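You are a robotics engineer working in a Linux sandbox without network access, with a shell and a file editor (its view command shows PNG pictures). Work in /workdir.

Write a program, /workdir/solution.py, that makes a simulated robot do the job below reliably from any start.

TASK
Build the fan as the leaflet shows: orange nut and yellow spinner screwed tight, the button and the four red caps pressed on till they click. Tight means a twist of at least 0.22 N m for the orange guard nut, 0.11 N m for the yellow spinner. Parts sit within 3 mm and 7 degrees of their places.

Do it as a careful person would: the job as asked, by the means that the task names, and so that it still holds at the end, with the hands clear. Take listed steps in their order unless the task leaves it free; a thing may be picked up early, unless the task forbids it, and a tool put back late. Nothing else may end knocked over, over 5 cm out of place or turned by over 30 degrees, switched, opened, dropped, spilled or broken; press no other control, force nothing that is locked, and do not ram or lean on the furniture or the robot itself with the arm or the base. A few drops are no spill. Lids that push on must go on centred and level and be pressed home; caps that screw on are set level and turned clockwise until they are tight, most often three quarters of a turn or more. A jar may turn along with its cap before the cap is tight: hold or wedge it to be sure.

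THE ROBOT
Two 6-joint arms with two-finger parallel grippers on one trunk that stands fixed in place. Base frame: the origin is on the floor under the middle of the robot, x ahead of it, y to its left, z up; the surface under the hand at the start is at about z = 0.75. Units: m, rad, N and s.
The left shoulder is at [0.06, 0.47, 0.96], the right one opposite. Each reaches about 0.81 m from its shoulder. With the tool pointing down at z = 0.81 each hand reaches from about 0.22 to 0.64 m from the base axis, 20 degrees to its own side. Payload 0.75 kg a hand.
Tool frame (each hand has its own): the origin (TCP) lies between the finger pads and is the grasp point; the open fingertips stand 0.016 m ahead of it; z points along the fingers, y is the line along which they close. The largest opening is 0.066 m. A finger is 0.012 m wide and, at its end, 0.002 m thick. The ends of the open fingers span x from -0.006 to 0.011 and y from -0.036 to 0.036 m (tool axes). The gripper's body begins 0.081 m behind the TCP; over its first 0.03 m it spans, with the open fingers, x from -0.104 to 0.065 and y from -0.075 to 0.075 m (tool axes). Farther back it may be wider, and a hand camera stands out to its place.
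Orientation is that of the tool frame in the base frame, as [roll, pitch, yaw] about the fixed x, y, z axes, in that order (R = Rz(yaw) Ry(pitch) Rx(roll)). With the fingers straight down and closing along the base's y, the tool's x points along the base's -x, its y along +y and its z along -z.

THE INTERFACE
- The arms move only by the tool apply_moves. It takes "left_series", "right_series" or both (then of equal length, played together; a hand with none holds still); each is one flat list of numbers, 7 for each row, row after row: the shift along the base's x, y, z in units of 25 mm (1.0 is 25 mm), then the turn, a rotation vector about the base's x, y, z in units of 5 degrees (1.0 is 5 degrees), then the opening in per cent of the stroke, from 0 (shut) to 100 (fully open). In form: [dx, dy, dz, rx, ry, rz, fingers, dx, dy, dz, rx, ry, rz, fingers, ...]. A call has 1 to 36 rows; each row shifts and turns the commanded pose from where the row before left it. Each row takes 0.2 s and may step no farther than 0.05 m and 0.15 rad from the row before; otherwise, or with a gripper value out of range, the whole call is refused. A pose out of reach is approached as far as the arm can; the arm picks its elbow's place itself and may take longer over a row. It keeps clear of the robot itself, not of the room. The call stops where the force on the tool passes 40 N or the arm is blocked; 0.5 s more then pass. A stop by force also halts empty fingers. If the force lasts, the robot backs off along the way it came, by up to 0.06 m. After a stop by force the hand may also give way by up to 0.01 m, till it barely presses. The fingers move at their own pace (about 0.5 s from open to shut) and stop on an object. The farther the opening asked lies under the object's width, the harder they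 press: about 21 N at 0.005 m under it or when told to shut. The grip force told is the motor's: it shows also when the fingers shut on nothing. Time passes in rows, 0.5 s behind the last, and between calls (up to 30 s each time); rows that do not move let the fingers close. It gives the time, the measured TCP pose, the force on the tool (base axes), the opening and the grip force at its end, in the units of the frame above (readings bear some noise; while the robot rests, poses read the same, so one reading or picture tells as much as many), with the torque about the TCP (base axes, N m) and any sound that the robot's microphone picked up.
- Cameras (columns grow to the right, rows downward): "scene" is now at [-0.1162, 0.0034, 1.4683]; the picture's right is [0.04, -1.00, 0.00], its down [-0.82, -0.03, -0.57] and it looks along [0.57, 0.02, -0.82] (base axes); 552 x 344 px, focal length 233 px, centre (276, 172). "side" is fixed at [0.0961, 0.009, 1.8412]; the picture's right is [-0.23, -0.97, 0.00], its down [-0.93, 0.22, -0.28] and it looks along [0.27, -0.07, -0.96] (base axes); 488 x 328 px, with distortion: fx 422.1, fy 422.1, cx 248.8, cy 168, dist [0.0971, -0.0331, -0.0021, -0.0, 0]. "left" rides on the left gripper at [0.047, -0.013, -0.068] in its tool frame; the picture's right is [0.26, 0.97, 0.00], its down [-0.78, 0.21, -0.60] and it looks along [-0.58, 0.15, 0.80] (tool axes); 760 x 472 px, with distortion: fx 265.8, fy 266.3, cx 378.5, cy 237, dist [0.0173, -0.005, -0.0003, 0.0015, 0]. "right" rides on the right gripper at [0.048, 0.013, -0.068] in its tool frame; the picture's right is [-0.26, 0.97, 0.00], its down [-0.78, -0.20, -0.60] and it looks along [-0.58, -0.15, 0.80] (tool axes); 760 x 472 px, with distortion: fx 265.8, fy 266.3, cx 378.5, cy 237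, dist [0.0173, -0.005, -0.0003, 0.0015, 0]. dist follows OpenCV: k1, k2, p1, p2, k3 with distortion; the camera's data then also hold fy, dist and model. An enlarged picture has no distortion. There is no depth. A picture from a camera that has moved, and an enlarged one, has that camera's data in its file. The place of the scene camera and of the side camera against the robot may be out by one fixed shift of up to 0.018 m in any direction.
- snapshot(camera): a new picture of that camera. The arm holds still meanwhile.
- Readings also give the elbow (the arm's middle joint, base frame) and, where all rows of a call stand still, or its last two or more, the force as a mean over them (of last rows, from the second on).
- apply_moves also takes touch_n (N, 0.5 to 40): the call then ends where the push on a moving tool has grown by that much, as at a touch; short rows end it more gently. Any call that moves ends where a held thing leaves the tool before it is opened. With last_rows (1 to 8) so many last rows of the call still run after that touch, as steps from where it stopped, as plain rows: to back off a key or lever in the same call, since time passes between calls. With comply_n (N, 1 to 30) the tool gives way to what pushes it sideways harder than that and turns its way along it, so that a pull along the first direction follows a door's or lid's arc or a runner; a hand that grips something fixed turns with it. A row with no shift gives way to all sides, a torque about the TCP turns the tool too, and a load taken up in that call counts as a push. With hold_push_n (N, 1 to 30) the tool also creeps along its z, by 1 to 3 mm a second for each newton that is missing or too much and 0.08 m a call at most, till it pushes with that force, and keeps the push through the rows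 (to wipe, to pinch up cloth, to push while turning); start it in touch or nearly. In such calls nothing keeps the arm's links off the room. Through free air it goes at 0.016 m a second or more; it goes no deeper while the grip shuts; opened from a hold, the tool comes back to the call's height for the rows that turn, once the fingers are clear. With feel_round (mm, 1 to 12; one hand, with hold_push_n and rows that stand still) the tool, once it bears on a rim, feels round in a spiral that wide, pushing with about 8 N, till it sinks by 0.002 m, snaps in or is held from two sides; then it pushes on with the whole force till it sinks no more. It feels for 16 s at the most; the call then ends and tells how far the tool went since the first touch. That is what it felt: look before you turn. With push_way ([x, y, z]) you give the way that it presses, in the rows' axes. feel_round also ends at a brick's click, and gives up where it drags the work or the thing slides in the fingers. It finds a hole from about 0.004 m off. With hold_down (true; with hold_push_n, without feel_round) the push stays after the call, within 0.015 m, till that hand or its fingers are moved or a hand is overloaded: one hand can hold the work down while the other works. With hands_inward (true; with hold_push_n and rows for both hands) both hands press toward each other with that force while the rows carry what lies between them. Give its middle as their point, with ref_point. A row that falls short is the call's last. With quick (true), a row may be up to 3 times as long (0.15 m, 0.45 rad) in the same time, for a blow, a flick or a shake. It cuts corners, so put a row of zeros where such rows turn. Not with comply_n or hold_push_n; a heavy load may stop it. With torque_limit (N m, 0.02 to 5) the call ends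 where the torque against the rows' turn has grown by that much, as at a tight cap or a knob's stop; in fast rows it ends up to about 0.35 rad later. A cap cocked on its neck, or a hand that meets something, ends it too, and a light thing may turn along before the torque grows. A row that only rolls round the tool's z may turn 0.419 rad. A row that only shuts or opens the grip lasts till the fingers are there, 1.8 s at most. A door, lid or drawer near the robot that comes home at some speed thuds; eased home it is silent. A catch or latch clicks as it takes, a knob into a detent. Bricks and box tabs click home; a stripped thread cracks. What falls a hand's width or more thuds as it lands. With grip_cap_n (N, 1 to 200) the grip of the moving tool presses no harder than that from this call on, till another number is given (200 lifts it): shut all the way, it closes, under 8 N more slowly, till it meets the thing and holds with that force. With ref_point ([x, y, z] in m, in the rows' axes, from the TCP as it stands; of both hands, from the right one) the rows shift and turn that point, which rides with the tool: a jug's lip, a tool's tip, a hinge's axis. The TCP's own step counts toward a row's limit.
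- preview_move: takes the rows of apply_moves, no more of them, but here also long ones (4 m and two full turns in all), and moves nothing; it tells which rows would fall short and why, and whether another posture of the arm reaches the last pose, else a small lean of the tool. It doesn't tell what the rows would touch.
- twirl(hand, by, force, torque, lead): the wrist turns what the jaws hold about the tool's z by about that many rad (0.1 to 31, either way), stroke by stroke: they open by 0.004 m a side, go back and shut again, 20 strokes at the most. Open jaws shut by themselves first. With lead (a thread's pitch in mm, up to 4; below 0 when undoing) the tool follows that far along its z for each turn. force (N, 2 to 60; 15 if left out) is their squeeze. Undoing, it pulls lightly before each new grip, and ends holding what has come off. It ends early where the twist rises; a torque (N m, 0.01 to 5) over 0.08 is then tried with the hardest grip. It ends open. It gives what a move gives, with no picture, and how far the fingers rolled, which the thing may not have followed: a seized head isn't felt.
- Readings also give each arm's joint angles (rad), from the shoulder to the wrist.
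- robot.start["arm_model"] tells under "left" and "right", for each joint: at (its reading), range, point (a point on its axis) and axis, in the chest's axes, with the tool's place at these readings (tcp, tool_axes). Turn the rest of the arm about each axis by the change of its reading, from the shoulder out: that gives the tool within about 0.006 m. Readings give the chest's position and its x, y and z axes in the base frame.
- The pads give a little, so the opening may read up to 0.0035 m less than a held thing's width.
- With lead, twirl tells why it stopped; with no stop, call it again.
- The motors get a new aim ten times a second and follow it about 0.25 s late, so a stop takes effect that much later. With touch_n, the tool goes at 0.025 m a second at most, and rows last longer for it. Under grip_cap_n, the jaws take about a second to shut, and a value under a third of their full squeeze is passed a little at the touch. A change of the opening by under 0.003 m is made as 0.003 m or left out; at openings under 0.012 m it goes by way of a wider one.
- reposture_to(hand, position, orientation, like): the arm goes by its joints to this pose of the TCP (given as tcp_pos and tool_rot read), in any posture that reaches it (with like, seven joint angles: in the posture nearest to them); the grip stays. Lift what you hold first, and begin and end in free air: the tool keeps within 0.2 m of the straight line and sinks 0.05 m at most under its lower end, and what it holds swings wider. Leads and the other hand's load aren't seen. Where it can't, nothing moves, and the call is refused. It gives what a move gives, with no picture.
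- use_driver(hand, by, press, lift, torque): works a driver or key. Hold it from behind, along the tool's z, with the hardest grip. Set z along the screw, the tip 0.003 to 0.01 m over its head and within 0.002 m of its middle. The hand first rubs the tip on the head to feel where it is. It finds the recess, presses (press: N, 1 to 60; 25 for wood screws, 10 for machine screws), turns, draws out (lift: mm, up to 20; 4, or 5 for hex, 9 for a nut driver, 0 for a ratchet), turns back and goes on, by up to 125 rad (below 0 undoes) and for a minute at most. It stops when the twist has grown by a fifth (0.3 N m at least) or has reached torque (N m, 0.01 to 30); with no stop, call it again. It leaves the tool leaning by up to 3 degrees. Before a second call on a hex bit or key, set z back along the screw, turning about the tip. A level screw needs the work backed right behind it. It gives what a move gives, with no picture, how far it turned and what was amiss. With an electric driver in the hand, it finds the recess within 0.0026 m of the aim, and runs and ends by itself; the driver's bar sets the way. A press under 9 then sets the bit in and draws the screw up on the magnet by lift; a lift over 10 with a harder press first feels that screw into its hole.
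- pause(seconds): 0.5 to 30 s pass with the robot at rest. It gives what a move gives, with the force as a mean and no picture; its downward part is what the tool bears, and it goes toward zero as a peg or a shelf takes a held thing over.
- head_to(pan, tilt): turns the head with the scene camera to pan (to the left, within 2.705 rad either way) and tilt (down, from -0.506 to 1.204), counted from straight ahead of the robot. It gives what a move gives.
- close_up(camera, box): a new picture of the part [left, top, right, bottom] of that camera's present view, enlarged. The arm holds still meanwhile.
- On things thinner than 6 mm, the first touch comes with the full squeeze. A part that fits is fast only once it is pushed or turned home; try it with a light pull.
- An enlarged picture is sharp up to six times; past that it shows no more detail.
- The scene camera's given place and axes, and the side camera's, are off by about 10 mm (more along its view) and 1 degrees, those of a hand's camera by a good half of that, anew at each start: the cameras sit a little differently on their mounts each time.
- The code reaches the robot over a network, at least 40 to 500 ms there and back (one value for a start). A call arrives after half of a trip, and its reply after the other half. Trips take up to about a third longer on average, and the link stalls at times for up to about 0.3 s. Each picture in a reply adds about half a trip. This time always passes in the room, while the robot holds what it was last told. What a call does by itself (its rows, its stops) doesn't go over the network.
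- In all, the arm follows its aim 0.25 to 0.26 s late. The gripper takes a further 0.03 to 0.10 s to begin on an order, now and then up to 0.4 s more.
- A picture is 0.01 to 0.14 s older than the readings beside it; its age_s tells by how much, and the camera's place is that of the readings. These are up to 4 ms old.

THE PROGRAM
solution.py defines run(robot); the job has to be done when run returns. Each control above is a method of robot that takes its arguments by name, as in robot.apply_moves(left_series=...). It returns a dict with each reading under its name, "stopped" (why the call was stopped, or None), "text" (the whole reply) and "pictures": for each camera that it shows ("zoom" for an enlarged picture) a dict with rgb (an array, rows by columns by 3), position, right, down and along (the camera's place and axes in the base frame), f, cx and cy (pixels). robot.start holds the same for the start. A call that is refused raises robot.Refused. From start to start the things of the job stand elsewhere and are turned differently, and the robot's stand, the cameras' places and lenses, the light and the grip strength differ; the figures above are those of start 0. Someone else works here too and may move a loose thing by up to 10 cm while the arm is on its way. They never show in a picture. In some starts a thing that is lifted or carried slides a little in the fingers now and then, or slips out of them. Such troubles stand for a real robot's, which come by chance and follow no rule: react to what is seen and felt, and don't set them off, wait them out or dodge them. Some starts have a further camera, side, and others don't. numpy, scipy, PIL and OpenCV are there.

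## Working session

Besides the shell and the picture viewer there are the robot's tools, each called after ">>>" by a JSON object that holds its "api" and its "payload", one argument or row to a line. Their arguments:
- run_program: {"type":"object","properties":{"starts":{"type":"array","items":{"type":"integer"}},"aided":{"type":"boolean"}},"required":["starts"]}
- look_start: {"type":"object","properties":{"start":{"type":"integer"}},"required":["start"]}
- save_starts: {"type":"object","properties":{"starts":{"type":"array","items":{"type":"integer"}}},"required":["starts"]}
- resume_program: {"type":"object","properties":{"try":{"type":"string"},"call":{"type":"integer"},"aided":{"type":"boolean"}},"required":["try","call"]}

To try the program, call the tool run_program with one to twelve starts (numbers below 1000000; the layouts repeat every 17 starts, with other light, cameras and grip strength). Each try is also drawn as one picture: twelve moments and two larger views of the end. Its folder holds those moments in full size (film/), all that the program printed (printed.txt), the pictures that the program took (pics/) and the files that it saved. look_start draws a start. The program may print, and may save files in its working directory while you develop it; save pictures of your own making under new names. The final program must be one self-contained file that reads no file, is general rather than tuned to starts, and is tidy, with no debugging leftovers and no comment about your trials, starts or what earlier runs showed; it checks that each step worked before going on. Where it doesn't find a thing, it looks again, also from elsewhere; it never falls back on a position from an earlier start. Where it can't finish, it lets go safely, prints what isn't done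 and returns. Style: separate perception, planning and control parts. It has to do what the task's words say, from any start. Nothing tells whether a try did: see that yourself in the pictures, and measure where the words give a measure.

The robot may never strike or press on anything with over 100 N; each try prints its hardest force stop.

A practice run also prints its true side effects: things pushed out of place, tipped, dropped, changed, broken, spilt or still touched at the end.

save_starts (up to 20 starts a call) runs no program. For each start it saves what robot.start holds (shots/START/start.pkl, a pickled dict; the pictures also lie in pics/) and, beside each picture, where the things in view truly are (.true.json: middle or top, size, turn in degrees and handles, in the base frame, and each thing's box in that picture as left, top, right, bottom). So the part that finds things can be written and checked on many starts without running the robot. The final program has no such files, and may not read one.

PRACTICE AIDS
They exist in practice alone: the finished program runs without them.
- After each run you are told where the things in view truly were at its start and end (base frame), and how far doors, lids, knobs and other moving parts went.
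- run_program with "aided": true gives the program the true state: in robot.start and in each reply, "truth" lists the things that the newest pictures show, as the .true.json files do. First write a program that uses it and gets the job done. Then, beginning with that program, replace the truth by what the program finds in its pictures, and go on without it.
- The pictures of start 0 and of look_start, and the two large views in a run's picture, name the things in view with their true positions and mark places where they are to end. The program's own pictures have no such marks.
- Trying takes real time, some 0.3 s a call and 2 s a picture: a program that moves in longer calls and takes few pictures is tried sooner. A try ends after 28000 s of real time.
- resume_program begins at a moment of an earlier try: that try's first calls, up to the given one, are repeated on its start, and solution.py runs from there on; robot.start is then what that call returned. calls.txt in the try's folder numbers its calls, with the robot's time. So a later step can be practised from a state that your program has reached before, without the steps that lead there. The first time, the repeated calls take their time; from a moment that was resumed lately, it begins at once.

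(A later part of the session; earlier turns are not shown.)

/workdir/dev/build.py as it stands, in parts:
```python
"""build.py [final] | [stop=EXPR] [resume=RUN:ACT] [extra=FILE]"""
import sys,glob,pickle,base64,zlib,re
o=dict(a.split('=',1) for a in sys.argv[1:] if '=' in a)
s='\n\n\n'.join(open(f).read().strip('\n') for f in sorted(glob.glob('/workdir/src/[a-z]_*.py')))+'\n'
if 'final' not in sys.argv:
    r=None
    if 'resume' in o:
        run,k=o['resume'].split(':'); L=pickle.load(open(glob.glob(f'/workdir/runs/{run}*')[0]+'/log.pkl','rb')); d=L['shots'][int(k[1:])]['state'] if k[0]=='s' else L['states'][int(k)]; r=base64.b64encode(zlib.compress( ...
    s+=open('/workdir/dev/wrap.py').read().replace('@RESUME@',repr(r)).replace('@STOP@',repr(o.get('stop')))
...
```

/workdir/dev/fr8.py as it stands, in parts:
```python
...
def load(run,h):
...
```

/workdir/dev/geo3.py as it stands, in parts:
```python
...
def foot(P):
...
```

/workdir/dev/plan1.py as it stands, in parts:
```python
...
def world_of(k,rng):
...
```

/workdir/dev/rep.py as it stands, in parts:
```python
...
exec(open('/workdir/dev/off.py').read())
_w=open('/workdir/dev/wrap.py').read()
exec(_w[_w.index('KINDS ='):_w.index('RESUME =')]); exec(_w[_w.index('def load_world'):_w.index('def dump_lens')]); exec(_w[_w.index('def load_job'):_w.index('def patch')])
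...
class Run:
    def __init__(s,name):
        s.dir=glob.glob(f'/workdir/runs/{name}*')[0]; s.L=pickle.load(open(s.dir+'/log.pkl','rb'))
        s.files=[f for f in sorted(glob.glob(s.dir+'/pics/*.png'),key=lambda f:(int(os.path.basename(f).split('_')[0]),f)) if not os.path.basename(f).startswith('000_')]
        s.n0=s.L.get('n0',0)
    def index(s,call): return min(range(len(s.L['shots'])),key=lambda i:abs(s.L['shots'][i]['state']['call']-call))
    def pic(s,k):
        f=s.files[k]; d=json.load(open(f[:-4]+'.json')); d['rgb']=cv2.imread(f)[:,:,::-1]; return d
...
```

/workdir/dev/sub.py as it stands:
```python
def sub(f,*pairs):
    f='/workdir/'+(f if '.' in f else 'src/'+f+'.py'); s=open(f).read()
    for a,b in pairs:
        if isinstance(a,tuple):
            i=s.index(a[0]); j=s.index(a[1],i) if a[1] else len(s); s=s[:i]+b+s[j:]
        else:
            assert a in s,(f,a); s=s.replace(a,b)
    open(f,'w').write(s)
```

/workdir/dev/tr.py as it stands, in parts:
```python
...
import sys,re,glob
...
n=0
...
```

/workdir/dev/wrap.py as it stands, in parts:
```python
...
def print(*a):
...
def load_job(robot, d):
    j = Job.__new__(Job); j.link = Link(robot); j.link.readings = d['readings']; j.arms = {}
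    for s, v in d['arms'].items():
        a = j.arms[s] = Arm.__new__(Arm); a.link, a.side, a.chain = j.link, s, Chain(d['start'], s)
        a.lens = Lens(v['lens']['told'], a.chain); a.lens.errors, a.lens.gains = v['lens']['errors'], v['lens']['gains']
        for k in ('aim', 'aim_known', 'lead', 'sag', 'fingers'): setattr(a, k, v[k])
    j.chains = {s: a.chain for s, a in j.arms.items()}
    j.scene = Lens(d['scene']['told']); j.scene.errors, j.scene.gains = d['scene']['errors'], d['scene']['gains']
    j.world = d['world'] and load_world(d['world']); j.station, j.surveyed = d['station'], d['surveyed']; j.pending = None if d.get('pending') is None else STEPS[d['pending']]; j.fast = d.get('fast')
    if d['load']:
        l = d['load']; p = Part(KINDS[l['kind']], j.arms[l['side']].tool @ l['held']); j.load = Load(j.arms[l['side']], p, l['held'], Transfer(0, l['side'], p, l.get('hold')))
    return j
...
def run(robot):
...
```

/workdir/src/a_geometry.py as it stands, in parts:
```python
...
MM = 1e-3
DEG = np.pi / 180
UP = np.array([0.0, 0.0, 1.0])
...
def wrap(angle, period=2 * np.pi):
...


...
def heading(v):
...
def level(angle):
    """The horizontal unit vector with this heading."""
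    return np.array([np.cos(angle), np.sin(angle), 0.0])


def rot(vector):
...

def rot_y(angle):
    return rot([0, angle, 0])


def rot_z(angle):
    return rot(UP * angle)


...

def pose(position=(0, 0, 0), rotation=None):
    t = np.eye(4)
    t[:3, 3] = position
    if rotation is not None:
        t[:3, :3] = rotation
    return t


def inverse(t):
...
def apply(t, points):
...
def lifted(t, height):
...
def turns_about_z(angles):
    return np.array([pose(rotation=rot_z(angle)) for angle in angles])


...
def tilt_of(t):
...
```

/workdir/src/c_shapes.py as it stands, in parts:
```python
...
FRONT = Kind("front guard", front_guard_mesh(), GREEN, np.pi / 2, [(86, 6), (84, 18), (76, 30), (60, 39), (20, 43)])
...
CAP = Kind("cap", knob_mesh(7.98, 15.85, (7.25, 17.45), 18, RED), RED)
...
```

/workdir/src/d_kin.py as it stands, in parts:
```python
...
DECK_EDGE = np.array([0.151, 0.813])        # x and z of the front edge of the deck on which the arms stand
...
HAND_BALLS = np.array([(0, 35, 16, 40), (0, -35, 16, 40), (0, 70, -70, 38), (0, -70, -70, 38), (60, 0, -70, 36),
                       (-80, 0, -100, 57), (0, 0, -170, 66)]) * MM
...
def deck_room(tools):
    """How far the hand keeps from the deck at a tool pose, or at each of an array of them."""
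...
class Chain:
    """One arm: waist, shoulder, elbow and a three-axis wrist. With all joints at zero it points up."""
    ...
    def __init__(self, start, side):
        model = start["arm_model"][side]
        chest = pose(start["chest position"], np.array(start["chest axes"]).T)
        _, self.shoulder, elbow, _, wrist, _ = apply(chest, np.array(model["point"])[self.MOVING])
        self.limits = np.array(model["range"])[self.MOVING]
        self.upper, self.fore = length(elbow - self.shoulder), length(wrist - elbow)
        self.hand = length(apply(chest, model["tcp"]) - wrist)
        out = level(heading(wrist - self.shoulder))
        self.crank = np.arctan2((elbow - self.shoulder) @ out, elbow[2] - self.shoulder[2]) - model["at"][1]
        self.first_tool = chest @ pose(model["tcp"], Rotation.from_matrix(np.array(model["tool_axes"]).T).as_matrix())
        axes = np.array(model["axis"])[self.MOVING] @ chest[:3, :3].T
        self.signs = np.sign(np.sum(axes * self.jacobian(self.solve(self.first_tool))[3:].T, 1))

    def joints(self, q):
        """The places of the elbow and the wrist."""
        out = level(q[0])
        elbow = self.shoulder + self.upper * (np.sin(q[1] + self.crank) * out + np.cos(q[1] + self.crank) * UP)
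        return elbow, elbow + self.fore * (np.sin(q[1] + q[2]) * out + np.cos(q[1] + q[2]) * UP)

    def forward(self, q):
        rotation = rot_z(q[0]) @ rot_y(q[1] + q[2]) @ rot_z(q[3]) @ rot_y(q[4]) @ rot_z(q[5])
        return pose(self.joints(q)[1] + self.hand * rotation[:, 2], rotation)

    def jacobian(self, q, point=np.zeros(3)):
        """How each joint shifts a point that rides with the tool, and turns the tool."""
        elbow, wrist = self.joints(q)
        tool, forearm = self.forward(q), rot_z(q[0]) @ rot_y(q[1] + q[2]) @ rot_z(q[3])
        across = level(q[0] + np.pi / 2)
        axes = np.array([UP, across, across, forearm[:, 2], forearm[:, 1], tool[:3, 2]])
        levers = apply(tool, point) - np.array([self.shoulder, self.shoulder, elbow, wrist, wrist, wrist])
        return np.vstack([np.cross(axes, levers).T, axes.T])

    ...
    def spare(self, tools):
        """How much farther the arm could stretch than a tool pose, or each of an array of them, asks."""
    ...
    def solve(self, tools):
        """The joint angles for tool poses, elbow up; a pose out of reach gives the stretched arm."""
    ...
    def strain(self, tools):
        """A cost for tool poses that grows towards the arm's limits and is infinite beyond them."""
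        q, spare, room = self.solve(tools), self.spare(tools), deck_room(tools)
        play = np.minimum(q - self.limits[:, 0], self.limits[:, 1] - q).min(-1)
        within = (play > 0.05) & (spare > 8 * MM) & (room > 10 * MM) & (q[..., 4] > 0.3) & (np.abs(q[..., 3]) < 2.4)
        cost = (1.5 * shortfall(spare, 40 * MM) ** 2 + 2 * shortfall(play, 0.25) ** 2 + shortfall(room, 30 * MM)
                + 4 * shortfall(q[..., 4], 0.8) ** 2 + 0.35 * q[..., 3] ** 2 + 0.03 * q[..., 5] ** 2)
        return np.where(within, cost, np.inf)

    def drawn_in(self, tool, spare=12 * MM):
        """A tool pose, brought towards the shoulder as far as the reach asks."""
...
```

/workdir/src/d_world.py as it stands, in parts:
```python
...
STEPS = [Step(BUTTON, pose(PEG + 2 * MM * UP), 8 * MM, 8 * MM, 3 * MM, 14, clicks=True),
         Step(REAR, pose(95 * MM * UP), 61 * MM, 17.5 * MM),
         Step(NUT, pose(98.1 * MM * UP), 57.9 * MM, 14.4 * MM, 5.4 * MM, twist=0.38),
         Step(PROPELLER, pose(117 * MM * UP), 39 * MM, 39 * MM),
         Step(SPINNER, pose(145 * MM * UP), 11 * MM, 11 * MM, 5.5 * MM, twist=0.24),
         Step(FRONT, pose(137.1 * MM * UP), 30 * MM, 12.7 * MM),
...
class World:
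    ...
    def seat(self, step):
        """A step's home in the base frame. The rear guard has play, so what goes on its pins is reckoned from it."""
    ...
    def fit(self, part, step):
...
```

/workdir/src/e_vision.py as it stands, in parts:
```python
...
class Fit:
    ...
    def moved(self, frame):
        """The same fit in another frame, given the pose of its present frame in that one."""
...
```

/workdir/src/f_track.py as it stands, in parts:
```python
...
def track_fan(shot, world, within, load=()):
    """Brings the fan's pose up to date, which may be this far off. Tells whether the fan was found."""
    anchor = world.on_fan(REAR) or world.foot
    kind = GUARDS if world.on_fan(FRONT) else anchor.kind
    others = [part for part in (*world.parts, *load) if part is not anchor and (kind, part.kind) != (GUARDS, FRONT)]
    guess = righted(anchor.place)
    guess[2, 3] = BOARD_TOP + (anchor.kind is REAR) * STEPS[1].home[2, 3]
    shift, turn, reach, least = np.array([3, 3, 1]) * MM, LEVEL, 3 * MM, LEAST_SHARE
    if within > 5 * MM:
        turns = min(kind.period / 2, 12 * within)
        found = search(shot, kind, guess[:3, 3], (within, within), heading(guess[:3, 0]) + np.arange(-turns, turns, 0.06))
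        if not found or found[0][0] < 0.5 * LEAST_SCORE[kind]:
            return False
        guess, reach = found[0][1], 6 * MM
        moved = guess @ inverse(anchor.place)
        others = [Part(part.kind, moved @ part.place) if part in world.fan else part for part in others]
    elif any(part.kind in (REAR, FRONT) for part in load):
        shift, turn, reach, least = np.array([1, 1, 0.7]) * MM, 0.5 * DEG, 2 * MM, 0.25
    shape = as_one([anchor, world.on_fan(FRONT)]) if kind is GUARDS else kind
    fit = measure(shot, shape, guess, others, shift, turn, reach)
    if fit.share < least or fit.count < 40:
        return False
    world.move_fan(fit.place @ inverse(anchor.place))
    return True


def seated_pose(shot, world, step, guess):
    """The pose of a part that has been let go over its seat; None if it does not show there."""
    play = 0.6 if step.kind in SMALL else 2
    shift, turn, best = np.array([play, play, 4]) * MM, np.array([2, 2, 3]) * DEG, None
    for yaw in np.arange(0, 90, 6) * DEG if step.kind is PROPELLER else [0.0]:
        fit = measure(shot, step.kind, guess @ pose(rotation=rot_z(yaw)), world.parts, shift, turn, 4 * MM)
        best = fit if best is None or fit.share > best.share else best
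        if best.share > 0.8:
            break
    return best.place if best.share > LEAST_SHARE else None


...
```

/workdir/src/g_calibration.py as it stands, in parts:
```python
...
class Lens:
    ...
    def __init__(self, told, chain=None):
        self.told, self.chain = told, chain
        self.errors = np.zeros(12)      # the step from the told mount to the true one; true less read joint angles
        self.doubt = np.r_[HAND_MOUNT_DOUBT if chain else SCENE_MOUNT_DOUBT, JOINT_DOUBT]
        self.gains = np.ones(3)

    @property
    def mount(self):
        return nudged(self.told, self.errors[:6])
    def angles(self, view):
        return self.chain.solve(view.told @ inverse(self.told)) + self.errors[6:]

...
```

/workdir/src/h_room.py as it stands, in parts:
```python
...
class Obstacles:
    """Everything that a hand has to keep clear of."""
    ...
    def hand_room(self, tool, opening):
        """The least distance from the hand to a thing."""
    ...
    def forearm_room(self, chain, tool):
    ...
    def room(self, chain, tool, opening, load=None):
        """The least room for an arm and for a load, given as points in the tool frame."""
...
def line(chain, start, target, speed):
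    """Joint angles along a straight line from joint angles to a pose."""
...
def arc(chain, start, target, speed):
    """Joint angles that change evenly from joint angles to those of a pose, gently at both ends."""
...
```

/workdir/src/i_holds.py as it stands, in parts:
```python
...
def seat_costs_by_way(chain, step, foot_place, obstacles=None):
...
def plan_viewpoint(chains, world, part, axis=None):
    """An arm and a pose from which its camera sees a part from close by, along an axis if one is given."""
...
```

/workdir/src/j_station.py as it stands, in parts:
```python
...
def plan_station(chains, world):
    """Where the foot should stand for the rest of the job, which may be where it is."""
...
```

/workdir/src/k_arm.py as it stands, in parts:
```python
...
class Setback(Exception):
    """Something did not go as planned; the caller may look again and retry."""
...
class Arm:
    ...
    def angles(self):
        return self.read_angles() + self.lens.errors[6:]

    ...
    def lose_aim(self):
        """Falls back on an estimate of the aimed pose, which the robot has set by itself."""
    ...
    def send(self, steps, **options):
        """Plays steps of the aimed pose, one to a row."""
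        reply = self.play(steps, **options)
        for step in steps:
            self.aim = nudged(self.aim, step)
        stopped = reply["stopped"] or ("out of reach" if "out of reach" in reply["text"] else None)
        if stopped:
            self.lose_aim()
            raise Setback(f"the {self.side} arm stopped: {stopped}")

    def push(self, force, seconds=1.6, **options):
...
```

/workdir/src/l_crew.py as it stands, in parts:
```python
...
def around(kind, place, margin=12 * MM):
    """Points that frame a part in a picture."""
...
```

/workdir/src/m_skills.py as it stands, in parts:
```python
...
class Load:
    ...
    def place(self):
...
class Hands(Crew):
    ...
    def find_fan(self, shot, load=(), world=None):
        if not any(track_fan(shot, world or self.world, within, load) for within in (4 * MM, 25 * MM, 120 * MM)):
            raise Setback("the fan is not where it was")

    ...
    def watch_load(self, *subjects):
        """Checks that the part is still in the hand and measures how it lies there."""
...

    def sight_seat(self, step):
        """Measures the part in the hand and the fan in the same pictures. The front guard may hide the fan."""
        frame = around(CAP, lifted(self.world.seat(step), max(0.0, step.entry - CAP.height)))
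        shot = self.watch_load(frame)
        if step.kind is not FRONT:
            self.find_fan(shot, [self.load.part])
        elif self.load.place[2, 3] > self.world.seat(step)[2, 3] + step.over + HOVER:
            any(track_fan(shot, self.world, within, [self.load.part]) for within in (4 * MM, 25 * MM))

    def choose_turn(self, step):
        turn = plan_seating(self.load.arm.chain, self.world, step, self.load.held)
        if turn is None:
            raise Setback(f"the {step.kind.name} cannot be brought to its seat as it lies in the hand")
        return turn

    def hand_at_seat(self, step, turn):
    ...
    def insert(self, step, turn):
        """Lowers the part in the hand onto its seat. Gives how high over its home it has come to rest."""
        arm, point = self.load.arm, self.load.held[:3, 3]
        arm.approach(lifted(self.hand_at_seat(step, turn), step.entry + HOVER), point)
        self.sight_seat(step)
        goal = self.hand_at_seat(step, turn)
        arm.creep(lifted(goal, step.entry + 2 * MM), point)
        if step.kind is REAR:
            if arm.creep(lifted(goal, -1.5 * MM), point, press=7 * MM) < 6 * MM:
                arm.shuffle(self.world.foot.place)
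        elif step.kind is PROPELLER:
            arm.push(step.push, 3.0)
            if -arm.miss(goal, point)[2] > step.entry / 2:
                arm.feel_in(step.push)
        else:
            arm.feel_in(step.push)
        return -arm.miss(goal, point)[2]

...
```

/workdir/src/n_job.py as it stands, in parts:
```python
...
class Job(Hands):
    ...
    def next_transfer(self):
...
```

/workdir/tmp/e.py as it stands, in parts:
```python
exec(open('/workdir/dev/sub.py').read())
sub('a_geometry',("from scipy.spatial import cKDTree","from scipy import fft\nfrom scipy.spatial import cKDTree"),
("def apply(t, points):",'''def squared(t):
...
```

View /workdir/tmp/m.png

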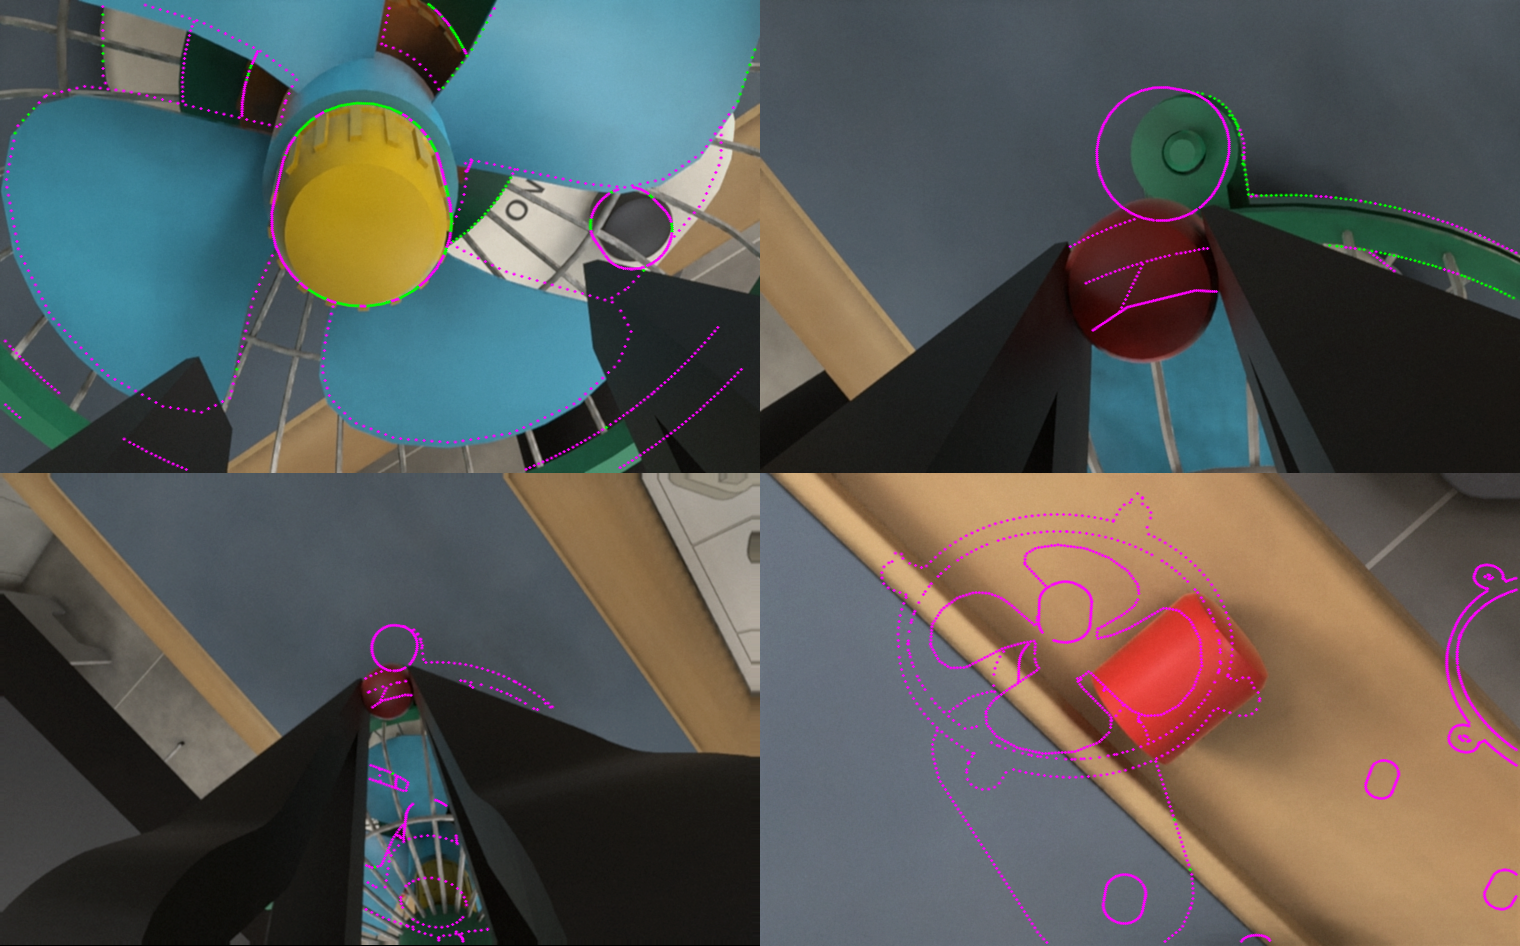

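```bash
cd /workdir; ls runs/055_start0/pics | head -5; cat > tmp/a.py <<'EOF'
exec(open('/workdir/dev/rep.py').read())
r=Run('055_start0')
np.set_printoptions(precision=1,suppress=True)
for c in (699,706,713):
    n,k,rep=r.L['calls'][c-r.n0-1]
    t=pose(rep['left_tcp_pos'],Rotation.from_euler('xyz',rep['left_tool_rot']).as_matrix())
    cen=apply(t,HAND_BALLS[:,:3]); print(cen*1e3, (np.linalg.norm(np.maximum(cen[:,::2]-DECK_EDGE,0),axis=1)-HAND_BALLS[:,3])*1e3)
j=load_job(Rb,r.L['states'][2]); p=[p for p in j.world.loose if tilt_of(p.place)>1][0]
print(j.arms['left'].lens.errors[6:]/DEG)
s,t=plan_viewpoint(j.chains,j.world,p,p.place[:3,2]); print(s,t[:3,3]*1e3,deck_room(t))
EOF
python tmp/a.py
```

```text
746_zoom.json
746_zoom.png
748_right.json
748_right.png
749_zoom.json
[[ 233.7  -97.3  819.4]
 [ 198.7 -157.8  819.3]
 [ 229.2  -54.3  901.6]
 [ 159.1 -175.5  901.4]
 [ 144.6  -86.2  883.7]
 [ 252.6 -148.9  953.8]
 [ 168.5 -100.2  997. ]] [ 43.    8.1  80.2  50.7  34.7 116.6 118.8]
[[ 235.6  -97.9  807.8]
 [ 199.8 -158.1  808.3]
 [ 231.5  -53.9  889.5]
 [ 159.9 -174.3  890.6]
 [ 146.4  -85.   871.9]
 [ 253.7 -148.1  942.8]
 [ 170.1  -98.   985.3]] [ 44.6   8.8  73.   40.1  22.9 108.5 107.4]
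[[ 237.4 -103.   803.5]
 [ 201.3 -162.9  805.7]
 [ 233.8  -57.1  884.2]
 [ 161.6 -177.   888.4]
 [ 148.6  -88.1  867.7]
 [ 255.7 -150.1  939.7]
 [ 172.5  -98.6  981.3]] [ 46.4  10.3  71.2  38.1  18.7 107.3 103.7]
[ 1.6 -0.1 -0.  -1.9  2.1  2. ]
left [ 225.9 -115.2  810. ] 0.013900838364780468
```

```bash
cd /workdir; cat > tmp/ed.py <<'EOF'
exec(open('/workdir/dev/sub.py').read())
sub('dev/rep.py',
("        s.n0=s.L.get('n0',0)\n", "        s.n0=s.L.get('n0',0)\n        if s.n0: s.files=s.files[len(s.files)-sum(len(r['pictures']) if 'pictures' in r else 0 for n,k,r in s.L['calls']):] if 0 else [f for f in s.files if os.path.basename(f).split('_')[0]!=os.path.basename(s.files[0]).split('_')[0]]\n"))
sub('dev/wrap.py', ("a.lens.errors, a.lens.gains = v['lens']['errors']", "a.lens.errors[:], a.lens.gains = v['lens']['errors']"))
sub('a_geometry',
('''    """The horizontal unit vector with this heading."""
    return np.array([np.cos(angle), np.sin(angle), 0.0])
''','''    """The horizontal unit vector with this heading, or one for each of an array of headings."""
    return rot_z(angle)[..., 0]
'''),
('''def rot_y(angle):
    return rot([0, angle, 0])


def rot_z(angle):
    return rot(UP * angle)
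''','''def rot_about(axis, angle):
    """The rotation about the x, y or z axis (0, 1 or 2) by an angle, or by each of an array of angles."""
    matrix, i, j = np.zeros((*np.shape(angle), 3, 3)), (axis + 1) % 3, (axis + 2) % 3
    matrix[..., axis, axis], matrix[..., i, i], matrix[..., j, i] = 1, np.cos(angle), np.sin(angle)
    matrix[..., j, j], matrix[..., i, j] = matrix[..., i, i], -matrix[..., j, i]
    return matrix


def rot_y(angle):
    return rot_about(1, angle)


def rot_z(angle):
    return rot_about(2, angle)
'''),
('''    t = np.eye(4)
    t[:3, 3] = position
    if rotation is not None:
        t[:3, :3] = rotation
    return t
''','''    """A pose, or an array of poses from an array of rotations."""
    t = np.zeros((*rotation.shape[:-2], 4, 4))
    t[..., :3, :3], t[..., :3, 3], t[..., 3, 3] = rotation, position, 1
    return t
'''),
("def pose(position=(0, 0, 0), rotation=None):", "def pose(position=(0, 0, 0), rotation=np.eye(3)):"),
("    return np.array([pose(rotation=rot_z(angle)) for angle in angles])", "    return pose(rotation=rot_z(angles))"),
)
sub('d_kin',
(("    def joints(self, q):", "    def jacobian"), '''    def joints(self, q):
        """The places of the elbow and the wrist, for joint angles or for an array of sets of them."""
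        waist = rot_z(q[..., 0])
        elbow = self.shoulder + self.upper * (waist @ rot_y(q[..., 1] + self.crank))[..., 2]
        return elbow, elbow + self.fore * (waist @ rot_y(q[..., 1] + q[..., 2]))[..., 2]

    def forward(self, q):
        rotation = rot_z(q[..., 0]) @ rot_y(q[..., 1] + q[..., 2]) @ rot_z(q[..., 3]) @ rot_y(q[..., 4]) @ rot_z(q[..., 5])
        return pose(self.joints(q)[1] + self.hand * rotation[..., 2], rotation)

'''),
('''        self.limits = np.array''', '''        self.errors = np.zeros(6)       # true less read joint angles
        self.barred = []                # tool poses on the way to which the arm was stopped
        self.limits = np.array'''),
(("        q, spare, room = self.solve(tools)", "        cost = "), '''        q, spare, room = self.solve(tools) - self.errors, self.spare(tools), np.array(deck_room(tools))
        near = (room > 0) & (room < 60 * MM) & (spare > 0)
        room[near] = deck_room(self.forward(q[near]))       # the robot goes by its readings
        play = np.minimum(q - self.limits[:, 0], self.limits[:, 1] - q).min(-1)
        within = (play > 0.05) & (spare > 8 * MM) & (room > 12 * MM) & (q[..., 4] > 0.3) & (np.abs(q[..., 3]) < 2.4)
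        for barred in self.barred:
            within &= np.linalg.norm((tools - barred)[..., :3, :] * [0.05, 0.05, 0.05, 1], axis=(-2, -1)) > 25 * MM
'''))
sub('g_calibration',
("        self.gains = np.ones(3)\n", "        self.gains = np.ones(3)\n        if chain:\n            chain.errors = self.errors[6:]\n"),
("@ inverse(self.told)) + self.errors[6:]", "@ inverse(self.told)) + self.chain.errors"))
sub('k_arm',
("self.lens.errors[6:]", "self.chain.errors"),
('''        if stopped:
            self.lose_aim()
''','''        if stopped:
            self.chain.barred.append(self.chain.forward(self.chain.solve(self.aim) + self.chain.errors - self.sag))
            self.lose_aim()
'''))
sub('f_track', ("fit.share < least or fit.count < 40", "fit.share < least or fit.share * fit.count < 16"))
sub('m_skills',
(("    def sight_seat(self, step):", "    def choose_turn"), '''    def sight_seat(self, step):
        """Measures the part in the hand, in pictures that also show its seat."""
        return self.watch_load(around(CAP, lifted(self.world.seat(step), max(0.0, step.entry - CAP.height))))

'''),
('''        self.sight_seat(step)
        goal = self.hand_at_seat(step, turn)
''','''        shot = self.sight_seat(step)
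        if step.kind is not FRONT:      # from here it hides the rear guard
            track_fan(shot, self.world, 4 * MM, [self.load.part])
        goal = self.hand_at_seat(step, turn)
'''),
('''        self.sight_seat(step)
        turn = self.choose_turn(step)
''','''        if not locate_fan(self.sight_seat(step), world, [load.part]) and step.kind is not FRONT:
            raise Setback("the fan is not where it was")
        turn = self.choose_turn(step)
'''),
("        if not any(track_fan(shot, world or self.world, within, load) for within in (4 * MM, 25 * MM, 120 * MM)):", "        if not locate_fan(shot, world or self.world, load):"))
sub('f_track', ("def seated_pose(", '''def locate_fan(shot, world, load=()):
    """Tracks the fan in ever wider bounds, in case it has been moved."""
    return any(track_fan(shot, world, within, load) for within in (4 * MM, 25 * MM, 125 * MM))


def seated_pose('''))
EOF
python tmp/ed.py; grep -n "level(" src/*.py | grep -v "def level" | wc -l; cat dev/plan1.py | head -30; python dev/build.py 'stop=D.setbacks>=4' resume=054_start0:16; time python dev/plan1.py 0 2>&1 | tail -20 | cut -c1-200
```

```text
8
exec(open('/workdir/dev/off.py').read())
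NAMES={'rear guard':(REAR,0),'front guard':(FRONT,0),'blue propeller':(PROPELLER,0),'black push button':(BUTTON,0),'orange guard nut':(NUT,0),'yellow spinner':(SPINNER,0),'red guard cap':(CAP,0)}
def world_of(k,rng):
    T={}
    for j in (k+34,k+17,k):
        for n,v in truth(j).items():
            if len(v)>=len(T.get(n,[])): T[n]=v
    c,a=shaft(T['fan foot with motor'][0]); b=T['fan parts board'][0]['centre']
    W=World(pose([b[0],b[1],BOARD_TOP]),Part(FOOT,pose([c[0],c[1],BOARD_TOP],rot_z(a))),[])
    for n,(kind,_) in NAMES.items():
        for t in T[n]:
            p=np.array([*t['centre'][:2],0.]); p[2]=W.floor(p); P=pose(p,rot_z((t['yaw'] or 0)*DEG if kind.period else 0))
            if kind is CAP and t['centre'][2]<.7585: P=pose(p,rot_z(rng.uniform(0,6.3)))@resting_pose(CAP,np.pi/2)
            W.loose.append(Part(kind,P))
    return W
def desc(p,ch):
    T=p.part.place@p.hold
    return '%s:%s t%.0f c%.1f'%(p.part.kind.name[:5],p.side[0],angle_between(p.hold[:3,2],-UP)/DEG*np.sign(-p.hold[2,0]+1e-9),p.cost)+('' if p.spot is None else '->(%.0f,%.0f)%s'%(*(p.spot[:2,3]*1e3),'L' if tilt_of(p.spot)>1 else ''))
def dry(k,seed=0):
    rng=np.random.default_rng(seed+k); W=world_of(k,rng); st=pickle.load(open(f'shots/{k}/start.pkl','rb')); ch={h:Chain(st,h) for h in ('left','right')}; out=[]
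    S=plan_station(ch,W); d=difference(S,W.foot.place); out.append('S(%.0f,%.0f d%.0f a%.0f L%.0f R%.0f)'%(*(S[:2,3]*1e3),length(d[:3])*1e3,d[5]/DEG,*[length((S[:3,3]-c.shoulder)[:2])*1e3 for c in ch.values()]))
    for _ in range(25):
        if not W.steps_left: break
        p=plan_next(ch,W,S)
        if not p.part: out.append('FAIL '+W.steps_left[0].kind.name); break
        out.append(desc(p,ch))
        if p.step: p.part.place=W.seat(p.step); W.fit(p.part,p.step)
        elif p.part in W.fan: W.move_fan(p.spot@inverse(p.part.place))
        else: p.part.place=settled(p.part.kind,p.spot)
    return out
resume at call 694
2892 lines
0 187s S(372,-65 d184 a36 L620 R511) butto:r t-8 c0.2 spinn:r t0 c0.3->(465,-210) cap:r t-90 c19.7->(525,-241)L foot:r t28 c1.5->(373,-65) rear :l t8 c0.1 nut:r t8 c0.0 prope:l t22 c0.7 spinn:r t0 c0.
real	3m7.434s
user	2m51.207s
sys	0m9.689s
```

```bash
cd /workdir; tail -8 dev/plan1.py; cat > tmp/a.py <<'EOF'
src=open('/workdir/dev/plan1.py').read(); exec(src[:src.index('def dry')])
import cProfile,pstats
k=0; rng=np.random.default_rng(k); W=world_of(k,rng); st=pickle.load(open(f'shots/{k}/start.pkl','rb')); ch={h:Chain(st,h) for h in ('left','right')}
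cProfile.run('S=plan_station(ch,W)','tmp/prof'); pstats.Stats('tmp/prof').sort_stats('tottime').print_stats(14)
EOF
python tmp/a.py | cut -c1-150 | tail -22
```

```text
        out.append(desc(p,ch))
        if p.step: p.part.place=W.seat(p.step); W.fit(p.part,p.step)
        elif p.part in W.fan: W.move_fan(p.spot@inverse(p.part.place))
        else: p.part.place=settled(p.part.kind,p.spot)
    return out
if __name__=='__main__':
    for k in map(int,sys.argv[1:]):
        t=time.time(); o=dry(k); print(k,'%.0fs'%(time.time()-t),' '.join(o),flush=True)
         73691538 function calls (73691529 primitive calls) in 188.824 seconds

   Ordered by: internal time
   List reduced from 303 to 14 due to restriction <14>

   ncalls  tottime  percall  cumtime  percall filename:lineno(function)
   140212   42.462    0.000   52.355    0.000 /workdir/src/h_room.py:34(hand_room)
  2777196   21.146    0.000   21.146    0.000 {method 'reduce' of 'numpy.ufunc' objects}
   301314   18.083    0.000   32.508    0.000 /workdir/src/d_kin.py:80(solve)
   310088   10.376    0.000   20.239    0.000 /workdir/src/d_kin.py:17(deck_room)
  1704243    7.604    0.000    8.670    0.000 /workdir/src/a_geometry.py:60(rot_about)
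   155044    7.357    0.000   69.150    0.000 /workdir/src/d_kin.py:94(strain)
   420636    6.865    0.000    6.865    0.000 {built-in method numpy._core._multiarray_umath.interp}
   146238    5.180    0.000   29.531    0.000 /workdir/src/h_room.py:53(forearm_room)
   456358    3.262    0.000    3.262    0.000 /workdir/src/d_kin.py:73(to_wrist)
   183224    2.738    0.000   11.130    0.000 /workdir/src/a_geometry.py:56(rotvec)
```

>>> {"api": "resume_program", "payload": {
  "try": "054_start0",
  "call": 694,
  "aided": true
}}

```text
start 0: the program ran to its end; ended at 3212 s after 1964 calls; force stops 0; side effects: none; picture: runs/056_start0/film.png
truly, at the start (base frame, m): fan foot with motor middle [0.523, -0.029, 0.835], turned -69.0 degrees; rear guard middle [0.5, 0.31, 0.785], turned -90.0 degrees; blue propeller middle [0.37, 0.165, 0.771], turned -90.0 degrees; front guard middle [0.471, -0.379, 0.785], turned -17.0 degrees; black push button middle [0.455, -0.199, 0.766], turned 150.0 degrees; orange guard nut middle [0.57, -0.19, 0.764], turned 85.0 degrees; yellow spinner middle [0.291, -0.168, 0.768], turned 87.0 degrees; red guard cap middle [0.275, -0.148, 0.758], turned 86.0 degrees; red guard cap middle [0.311, -0.371, 0.766], turned 111.0 degrees; red guard cap middle [0.39, -0.234, 0.766], turned 35.0 degrees; red guard cap middle [0.314, -0.29, 0.766], turned 68.0 degrees; fan parts board middle [0.445, 0.01, 0.754], turned -90.0 degrees; desk fan leaflet middle [0.766, 0.008, 0.883], turned -95.0 degrees
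truly, at the end (base frame, m): fan foot with motor middle [0.368, -0.052, 0.835], turned -69.0 degrees; rear guard middle [0.396, -0.042, 0.88], turned -69.0 degrees; blue propeller middle [0.396, -0.042, 0.888], turned -23.0 degrees; front guard middle [0.396, -0.042, 0.922], turned 20.0 degrees; black push button middle [0.303, -0.078, 0.788], turned -68.0 degrees; orange guard nut middle [0.396, -0.042, 0.862], turned 116.0 degrees; yellow spinner middle [0.396, -0.042, 0.913], turned 99.0 degrees; red guard cap middle [0.275, -0.148, 0.758], turned 88.0 degrees; red guard cap middle [0.355, -0.132, 0.908], turned -88.0 degrees; red guard cap middle [0.324, -0.291, 0.766], turned 63.0 degrees; clothes peg jaw middle [0.5, -0.679, 0.86], turned to -0.0 degrees (shut 0.0, open 18.0); clothes peg middle [0.511, -0.679, 0.86], turned -89.0 degrees; clothes peg jaw middle [0.538, -0.679, 0.86], turned to -0.0 degrees (shut 0.0, open 18.0); clothes peg middle [0.549, -0.679, 0.86], turned -92.0 degrees; clothes peg jaw middle [0.583, -0.68, 0.86], turned to -0.0 degrees (shut 0.0, open 18.0); clothes peg middle [0.593, -0.679, 0.86], turned -91.0 degrees
truly, parts that move: clothes peg jaw turns from 0 (shut) to 18 (open) degrees: -0 at the start, -0 to -0 on the way, -0 at the end; clothes peg jaw turns from 0 (shut) to 18 (open) degrees: -0 at the start, -0 to -0 on the way, -0 at the end; clothes peg jaw turns from 0 (shut) to 18 (open) degrees: -0 at the start, -0 to -0 on the way, -0 at the end; clothes peg jaw turns from 0 (shut) to 18 (open) degrees: -0 at the start, -0 to -0 on the way, -0 at the end; tumble dryer water tank slides from 0 (shut) to 200 (open) mm: 0 at the start, 0 to 0 on the way, 0 at the end; clothes peg jaw turns from 0 (shut) to 18 (open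) degrees: -0 at the start, -0 to -0 on the way, -0 at the end; clothes peg jaw turns from 0 (shut) to 18 (open) degrees: -0 at the start, -0 to -0 on the way, -0 at the end
850 Setback: the right hand finds no free way.
2658 Not done: cap, cap.
calls 1964 cpu 181 wall 1530
```

```bash
cd /workdir; python dev/tr.py 056_start0 690 960 | grep -v "^[0-9]*  [01]\.[0-9]*/[0-9]* \(front\|group\)" | cut -c1-190 | head -130
```

```text
694 === act 0 cpu 0 wall 0
697 .s 0.95/292 cap [288 -145.6 758] tilt 88.8 yaw 152.9 err [4 2.6 0.2] tilt 90
700 .s 0.89/250 cap [287.4 -145.4 757.4] tilt 89.1 yaw -158.1 err [3.4 3.2 -0.4] tilt 90
700  0.88/235 cap [287.9 -145.7 757] tilt 89.0 yaw 160.3 err [3.9 2.8 -0.9] tilt 90
700 === act 1 cpu 2 wall 8
700 -> right front guard [478.3 -372.7 758.3] tilt 0.2 yaw 73.8 err [7.2 5.4 1.3] tilt 0 yaw -17.0 tilt 8 cost 1.0 step 5
708 creep left 0.3 miss [0.1 0.1 -0.3] turn [-0.5 0.3 0.1] Fz 3
709 shut 38.5
712 -> held [11.4 0 61.8] [-8.5 0.1 -56.7] o 38.5
712 bring_home front guard
714 -> held [11.5 0 61.8] [-8.5 0.1 -56.7] o 38.5
714 ->
714  0.50/122 rear guard [397.2 -35.3 851.2] tilt 0.0 yaw -158.8 err [2.2 5.7 -1.4] tilt 0 yaw -70.0
715 insert front guard [0 0 0]
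722 creep left -0.2 miss [1.4 -1.2 0.2] turn [-0.4 0.3 0.2] Fz 2.1
723 -> held [11.5 0 61.8] [-8.5 0 -56.7] o 38.5
723 ->
733 creep left 2.2 miss [-1.9 -0.4 -2.2] turn [-0.6 0.6 -0.1] Fz 3.1
734 push 4.0 0.4 {'feel_round': 4.0} moved [0.3 0.1 -18.3 0.9 -0.1 1.6] Fz 7.5 ['[0.0013, -0.0008, -0.0016]']
734 -> -0.0014
738 === act 2 cpu 4 wall 78
738 height_on_seat front guard
739  0.48/91 rear guard [397.8 -36.3 850.9] tilt 0.1 yaw -159.4 err [1.8 5.7 -1.7] tilt 0 yaw -70.0
739 -> 0.0005
739 === act 3 cpu 4 wall 79
739 -> right cap [395 -229.6 757.2] tilt 0.2 yaw -0.0 err [81 59.4 0.2] tilt 0 tilt 0 cost 0.1 step 6
743 .s 1.00/252 cap [395.2 -228.7 757.7] tilt 0.5 yaw 0.0 err [5.3 4.3 0.7] tilt 0
749 creep left 0.0 miss [-0.5 0.5 -0] turn [-0.1 -0.2 0.2] Fz 2.7
750 shut 14.7
754  1.00/263 cap [393.7 -228.8 804.1] tilt 1.9 yaw -0.4 err [3.4 5.2 1.1] tilt 0
754 -> held [4.8 0 21] [2.2 1.1 -57.2] o 14.7
754 bring_home cap
758  0.86/192 cap [355.9 -125.1 937.1] tilt 0.4 yaw -124.5 err [2.8 6.8 0.1] tilt 2
758 -> held [4.8 0.1 21] [1.7 0.9 -57.3] o 14.7
758 ->
759 insert cap [0 0 0]
765 creep left -0.7 miss [-0.7 0.7 0.7] turn [-0.3 0.1 0.2] Fz 3
767  0.82/188 cap [357.2 -125.4 916.7] tilt 0.9 yaw -124.8 err [3.1 6.5 -0.3] tilt 1
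767  0.82/189 cap [357.2 -125.4 916.7] tilt 0.9 yaw -125.7 err [3.1 6.5 -0.3] tilt 1
767 -> held [4.8 0.1 21.3] [0.7 0.8 -57.3] o 14.7
767 ->
770 creep left -1.2 miss [-0.7 2.3 1.2] turn [0 0.2 -0.3] Fz 0.8
771 REPLY 2 it sank and bears again, or is held from two sides; snap
771 push 10 0.4 {'feel_round': 4.0} moved [-0.6 2.1 -8.4 0.2 -0.2 0.1] Fz 0.7 ['[-0.0005, -0.0001, -0.0009]']
771 -> 0.0012
775 === act 4 cpu 6 wall 112
775 height_on_seat cap
777  0.74/217 cap [356.4 -125.8 898.7] tilt 2.8 yaw -115.1 err [3.4 5.7 -0.3] tilt 0
777 -> 0.0014
777 === act 5 cpu 6 wall 114
777 -> right cap [318.2 -367.9 757.1] tilt 0.1 yaw -0.0 err [4.2 -78.9 0.1] tilt 0 tilt -15 cost 1.2 step 7
781 .s 1.00/231 cap [317.9 -366.3 758.1] tilt 0.8 yaw 0.0 err [6.9 3.6 1.1] tilt 0
787 creep left -0.1 miss [0 -0.8 0.1] turn [0.2 -0.2 -0] Fz 3.4
788 shut 15.0
792  0.95/253 cap [318.1 -367.2 804.8] tilt 0.6 yaw -0.5 err [6 3.8 1.8] tilt 0
792 -> held [1.4 0 21.6] [15.3 0.9 -55.2] o 15.0
792 bring_home cap
796  0.93/230 cap [487.3 -79.2 938.5] tilt 2.1 yaw 140.7 err [4.3 8.1 -0.5] tilt 1
796 -> held [0.7 0 23.1] [14.1 -0.8 -55.5] o 15.0
796 ->
797 insert cap [0 0 0]
803 creep left -1.1 miss [0.3 -0.2 1.1] turn [-0.3 0 -0] Fz 1.4
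805  0.96/241 cap [489.7 -76.9 916.9] tilt 0.8 yaw 140.1 err [3.7 8.3 -1.1] tilt 2
805 -> held [0.7 0 23.3] [13.6 -1.4 -55.7] o 15.0
805 ->
807 creep left 0.7 miss [0.3 0 -0.7] turn [0.4 0.2 0.2] Fz 1.2
808 REPLY 2 it sank and bears again, or is held from two sides; snap
808 push 10 0.4 {'feel_round': 4.0} moved [1.9 0.7 -11.7 1.8 -1.9 -0.4] Fz 2.5 ['[0.0016, 0.0009, -0.0017]']
808 -> -0.0001
812 === act 6 cpu 8 wall 152
812 height_on_seat cap
814  0.98/297 cap [489.2 -76.9 899.7] tilt 0.4 yaw -24.0 err [3.1 7.1 0.7] tilt 0
814 -> 0.0033
814 push_on cap
819 shut 0.0
829 creep left 2.7 miss [-1.1 2.2 -2.7] turn [-0.2 0.6 0.4] Fz -2.6
830 push 12 2.4 {} moved [5.4 2.5 -6.7 1.4 -2 0] Fz 14.9 []
831 push 16 2.4 {} moved [3.2 1.3 -0.3 0.9 -1 -0.1] Fz 19.1 []
833 === act 7 cpu 8 wall 169
833 height_on_seat cap
835  0.96/304 cap [488.9 -76.8 898.4] tilt 0.6 yaw -22.4 err [2.9 6.3 -0.6] tilt 0
835 -> 0.0010
835 === act 8 cpu 9 wall 170
835 -> right cap [319.8 -286.9 757.2] tilt 0.2 yaw 0.0 err [4.8 2.1 0.2] tilt 0 tilt 28 cost 2.2 to [323.3 117.9 757]
840 .s 0.98/247 cap [320.9 -284.8 757.8] tilt 0.3 yaw -0.0 err [5.9 4.2 0.8] tilt 0
845 creep left 0.3 miss [0.2 0.1 -0.4] turn [-0.1 0.1 -0.3] Fz 2.2
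846 shut 15.0
850  0.94/283 cap [321.5 -285.6 803.3] tilt 1.2 yaw -0.2 err [6.5 4.6 0.3] tilt 1
850 -> held [9 0.4 23.6] [-26.9 -0.7 -50.6] o 15.0
850 set_down [323.3 117.9 757] [2.9 -0.8 25.2]
850 PRINT Setback: the right hand finds no free way.
850 recover
853 === act 9 cpu 14 wall 189
853 put_back
853 set_down [330.3 -282 757] [2.9 -0.8 25.2]
856  0.94/284 cap [331.7 -280.7 792.4] tilt 0.6 yaw -0.9 err [6.8 4.4 0.4] tilt 1
856 -> held [9 0.4 23.6] [-26.9 -0.7 -50.6] o 15.0
860 creep left 0.3 miss [1.9 1.8 -0.3] turn [0.3 -0.4 0.2] Fz 2.9
861 push 2 {} moved [0.5 -0.1 -3.3 0.1 -0.1 0] Fz 6.6 []
867 .s 1.00/265 cap [329.1 -283.1 757.7] tilt 0.3 yaw -0.0 err [6.1 5 0.7] tilt 0
867 === act 10 cpu 14 wall 200
867 survey
873  0.83/65 cap [287.3 -146.1 757.6] tilt 88.7 yaw 105.2 err [3.3 2.5 -0.2] tilt 90
873  1.00/41 cap [328.3 -284 757.6] tilt 0.5 yaw -0.8 err [5.3 3.9 0.6] tilt 0
873 -> None
873 -> right cap [329.1 -283.1 757.7] tilt 0.3 yaw -0.8 err [6.1 5 0.7] tilt 0 tilt -8 cost 3.0 to [330.3 -287 757]
876 .s 0.98/251 cap [328.4 -284.1 758.3] tilt 0.2 yaw 0.0 err [5.4 3.9 1.3] tilt 0
882 creep left -0.0 miss [-0.8 0.8 0.1] turn [0 -0.1 -0] Fz 2.6
883 shut 15.0
887  0.94/259 cap [328.5 -285.3 804.4] tilt 0.1 yaw -1.1 err [5.5 3.7 0.4] tilt 1
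887 -> held [2.1 0 22.3] [7.8 0 -56.8] o 15.0
887 set_down [330.3 -287 757] [4.4 2.6 22.6]
890  0.96/262 cap [331.8 -287.7 793.5] tilt 0.4 yaw -0.2 err [5.7 3.3 0.5] tilt 1
890 -> held [2.1 0 22.3] [7.9 0.1 -56.7] o 15.0
895 creep left -0.3 miss [-0.4 0.2 0.3] turn [-0.1 -0.1 -0.2] Fz 3.1
896 push 2 {} moved [0.1 0 -2.8 0 0 -0.1] Fz 6.9 []
902 .s 0.95/247 cap [331 -287.4 757] tilt 0.6 yaw 0.0 err [5.1 3.6 0] tilt 0
902 === act 11 cpu 18 wall 225
902 -> right cap [331 -287.4 757] tilt 0.6 yaw 0.1 err [5.1 3.6 0] tilt 0 tilt -8 cost 3.0 to [330.3 -287 757]
906 .s 0.98/248 cap [331.3 -287.6 757.5] tilt 0.3 yaw -0.0 err [5.3 3.3 0.5] tilt 0
912 creep left 0.7 miss [-0.2 0.3 -0.8] turn [0 -0.3 -0] Fz 4
913 shut 15.0
917  0.96/265 cap [330.3 -289.6 802.1] tilt 0.9 yaw -0.1 err [5.5 3.4 0.1] tilt 1
917 -> held [2.1 0 22.2] [7.1 0 -56.9] o 15.0
917 set_down [330.3 -287 757] [4.4 2.6 22.6]
920  0.97/264 cap [331.1 -287.6 793.1] tilt 0.7 yaw -0.9 err [5.2 3.5 0.1] tilt 0
920 -> held [2.2 0 22.1] [7.3 0.1 -56.8] o 15.0
925 creep left 0.5 miss [-0.5 0.7 -0.5] turn [-0.1 0 -0.2] Fz 3.3
926 push 2 {} moved [-0.3 0 -3.6 0 -0.1 0.1] Fz 8.4 []
932 .s 0.99/257 cap [331 -287.7 757.4] tilt 0.5 yaw 0.0 err [6 4.2 0.4] tilt 0
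```

```bash
cd /workdir; cat > tmp/a.py <<'EOF'
exec(open('/workdir/dev/rep.py').read())
np.set_printoptions(precision=1,suppress=True,linewidth=200)
r=Run('056_start0'); j=load_job(Rb,r.L['states'][8]); t=time.time(); p=j.next_transfer(); print(time.time()-t,p.spot[:3,3])
for side,ch in j.chains.items():
    print(side, seat_costs_by_way(ch,STEPS[8],j.world.foot.place), seat_costs_by_way(ch,STEPS[8],j.world.foot.place,Obstacles(j.world)))
j,shot=r.shot(850); arm=j.arms['right']; ch=arm.chain
target=ch.drawn_in(lifted(p.spot@p.hold,35*MM)); ob=Obstacles(j.world); load=j.load.cloud
print('q',ch.solve(target),ch.spare(target),arm.angles, ob.room(ch,target,arm.opening,load)*1e3, ob.room(ch,arm.tool,arm.opening,load)*1e3)
ends=[arm.tool,target]
for height in np.arange(.9,1.2,.05):
    first,last=(ch.drawn_in(lifted(e,height-e[2,3])) for e in ends)
    a=line(ch,arm.angles,first,.5); b=arc(ch,a[-1],last,.7); c=line(ch,b[-1],target,.5)
    print(round(height,2),last[:3,3]*1e3)
    for seg in (a,b,c):
        v=np.array([[ob.hand_room(ch.forward(q),arm.opening),ob.forearm_room(ch,ch.forward(q)),deck_room(ch.forward(q)),ob.room(ch,ch.forward(q),arm.opening,load)] for q in seg]); print('   ',v.min(0)*1e3)
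EOF
python tmp/a.py
```

```text
2.4140419960021973 [0.3 0.1 0.8]
left [inf inf inf inf inf 4.1 3.  2.  1.3 0.7 0.4 0.3 0.7 0.3 0.3 0.5 1.  1.5 2.4 3.2 inf inf inf inf inf] [inf inf inf inf inf 4.1 3.  2.  1.3 0.7 0.4 0.3 0.7 0.3 0.3 0.5 1.  1.5 2.3 3.2 inf inf inf inf inf]
right [inf inf inf inf inf inf inf inf inf  3. inf inf inf inf inf inf inf inf inf inf inf inf inf inf inf] [inf inf inf inf inf inf inf inf inf inf inf inf inf inf inf inf inf inf inf inf inf inf inf inf inf]
q [ 1.2  1.   0.9 -0.4  0.9  0.9] 0.036382350138737474 [ 0.4  0.4  1.9  0.3  1.2 -2.6] 7.825033573275269 25.0
0.9 [320.7 116.4 900. ]
    [ 25.  163.3 118.1  25. ]
    [  0.   90.4 117.8   0. ]
    [ 7.8 81.6 66.6  7.8]
0.95 [320.7 116.4 950. ]
    [ 25.  162.9 118.   25. ]
    [  0.  143.6 159.5   0. ]
    [ 7.8 81.6 66.6  7.8]
1.0 [ 315.    99.3 1000. ]
    [ 25.  163.3 118.1  25. ]
    [ 24.4 195.  190.9  14.5]
    [ 6.9 81.6 66.6  6.9]
1.05 [ 308.4   79.4 1050. ]
    [ 25.  163.5 118.2  25. ]
    [ 25.  245.8 226.7  25. ]
    [ 6.2 81.6 66.6  6.2]
1.1 [ 299.9   53.8 1100. ]
    [ 25.  163.3 118.1  25. ]
    [ 25.  294.7 264.8  25. ]
    [ 5.6 81.6 66.6  5.6]
1.15 [ 288.5   19.6 1150. ]
    [ 25.  162.3 117.9  25. ]
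    [ 25.  336.2 298.6  25. ]
    [ 5.  81.6 66.6  5. ]
```

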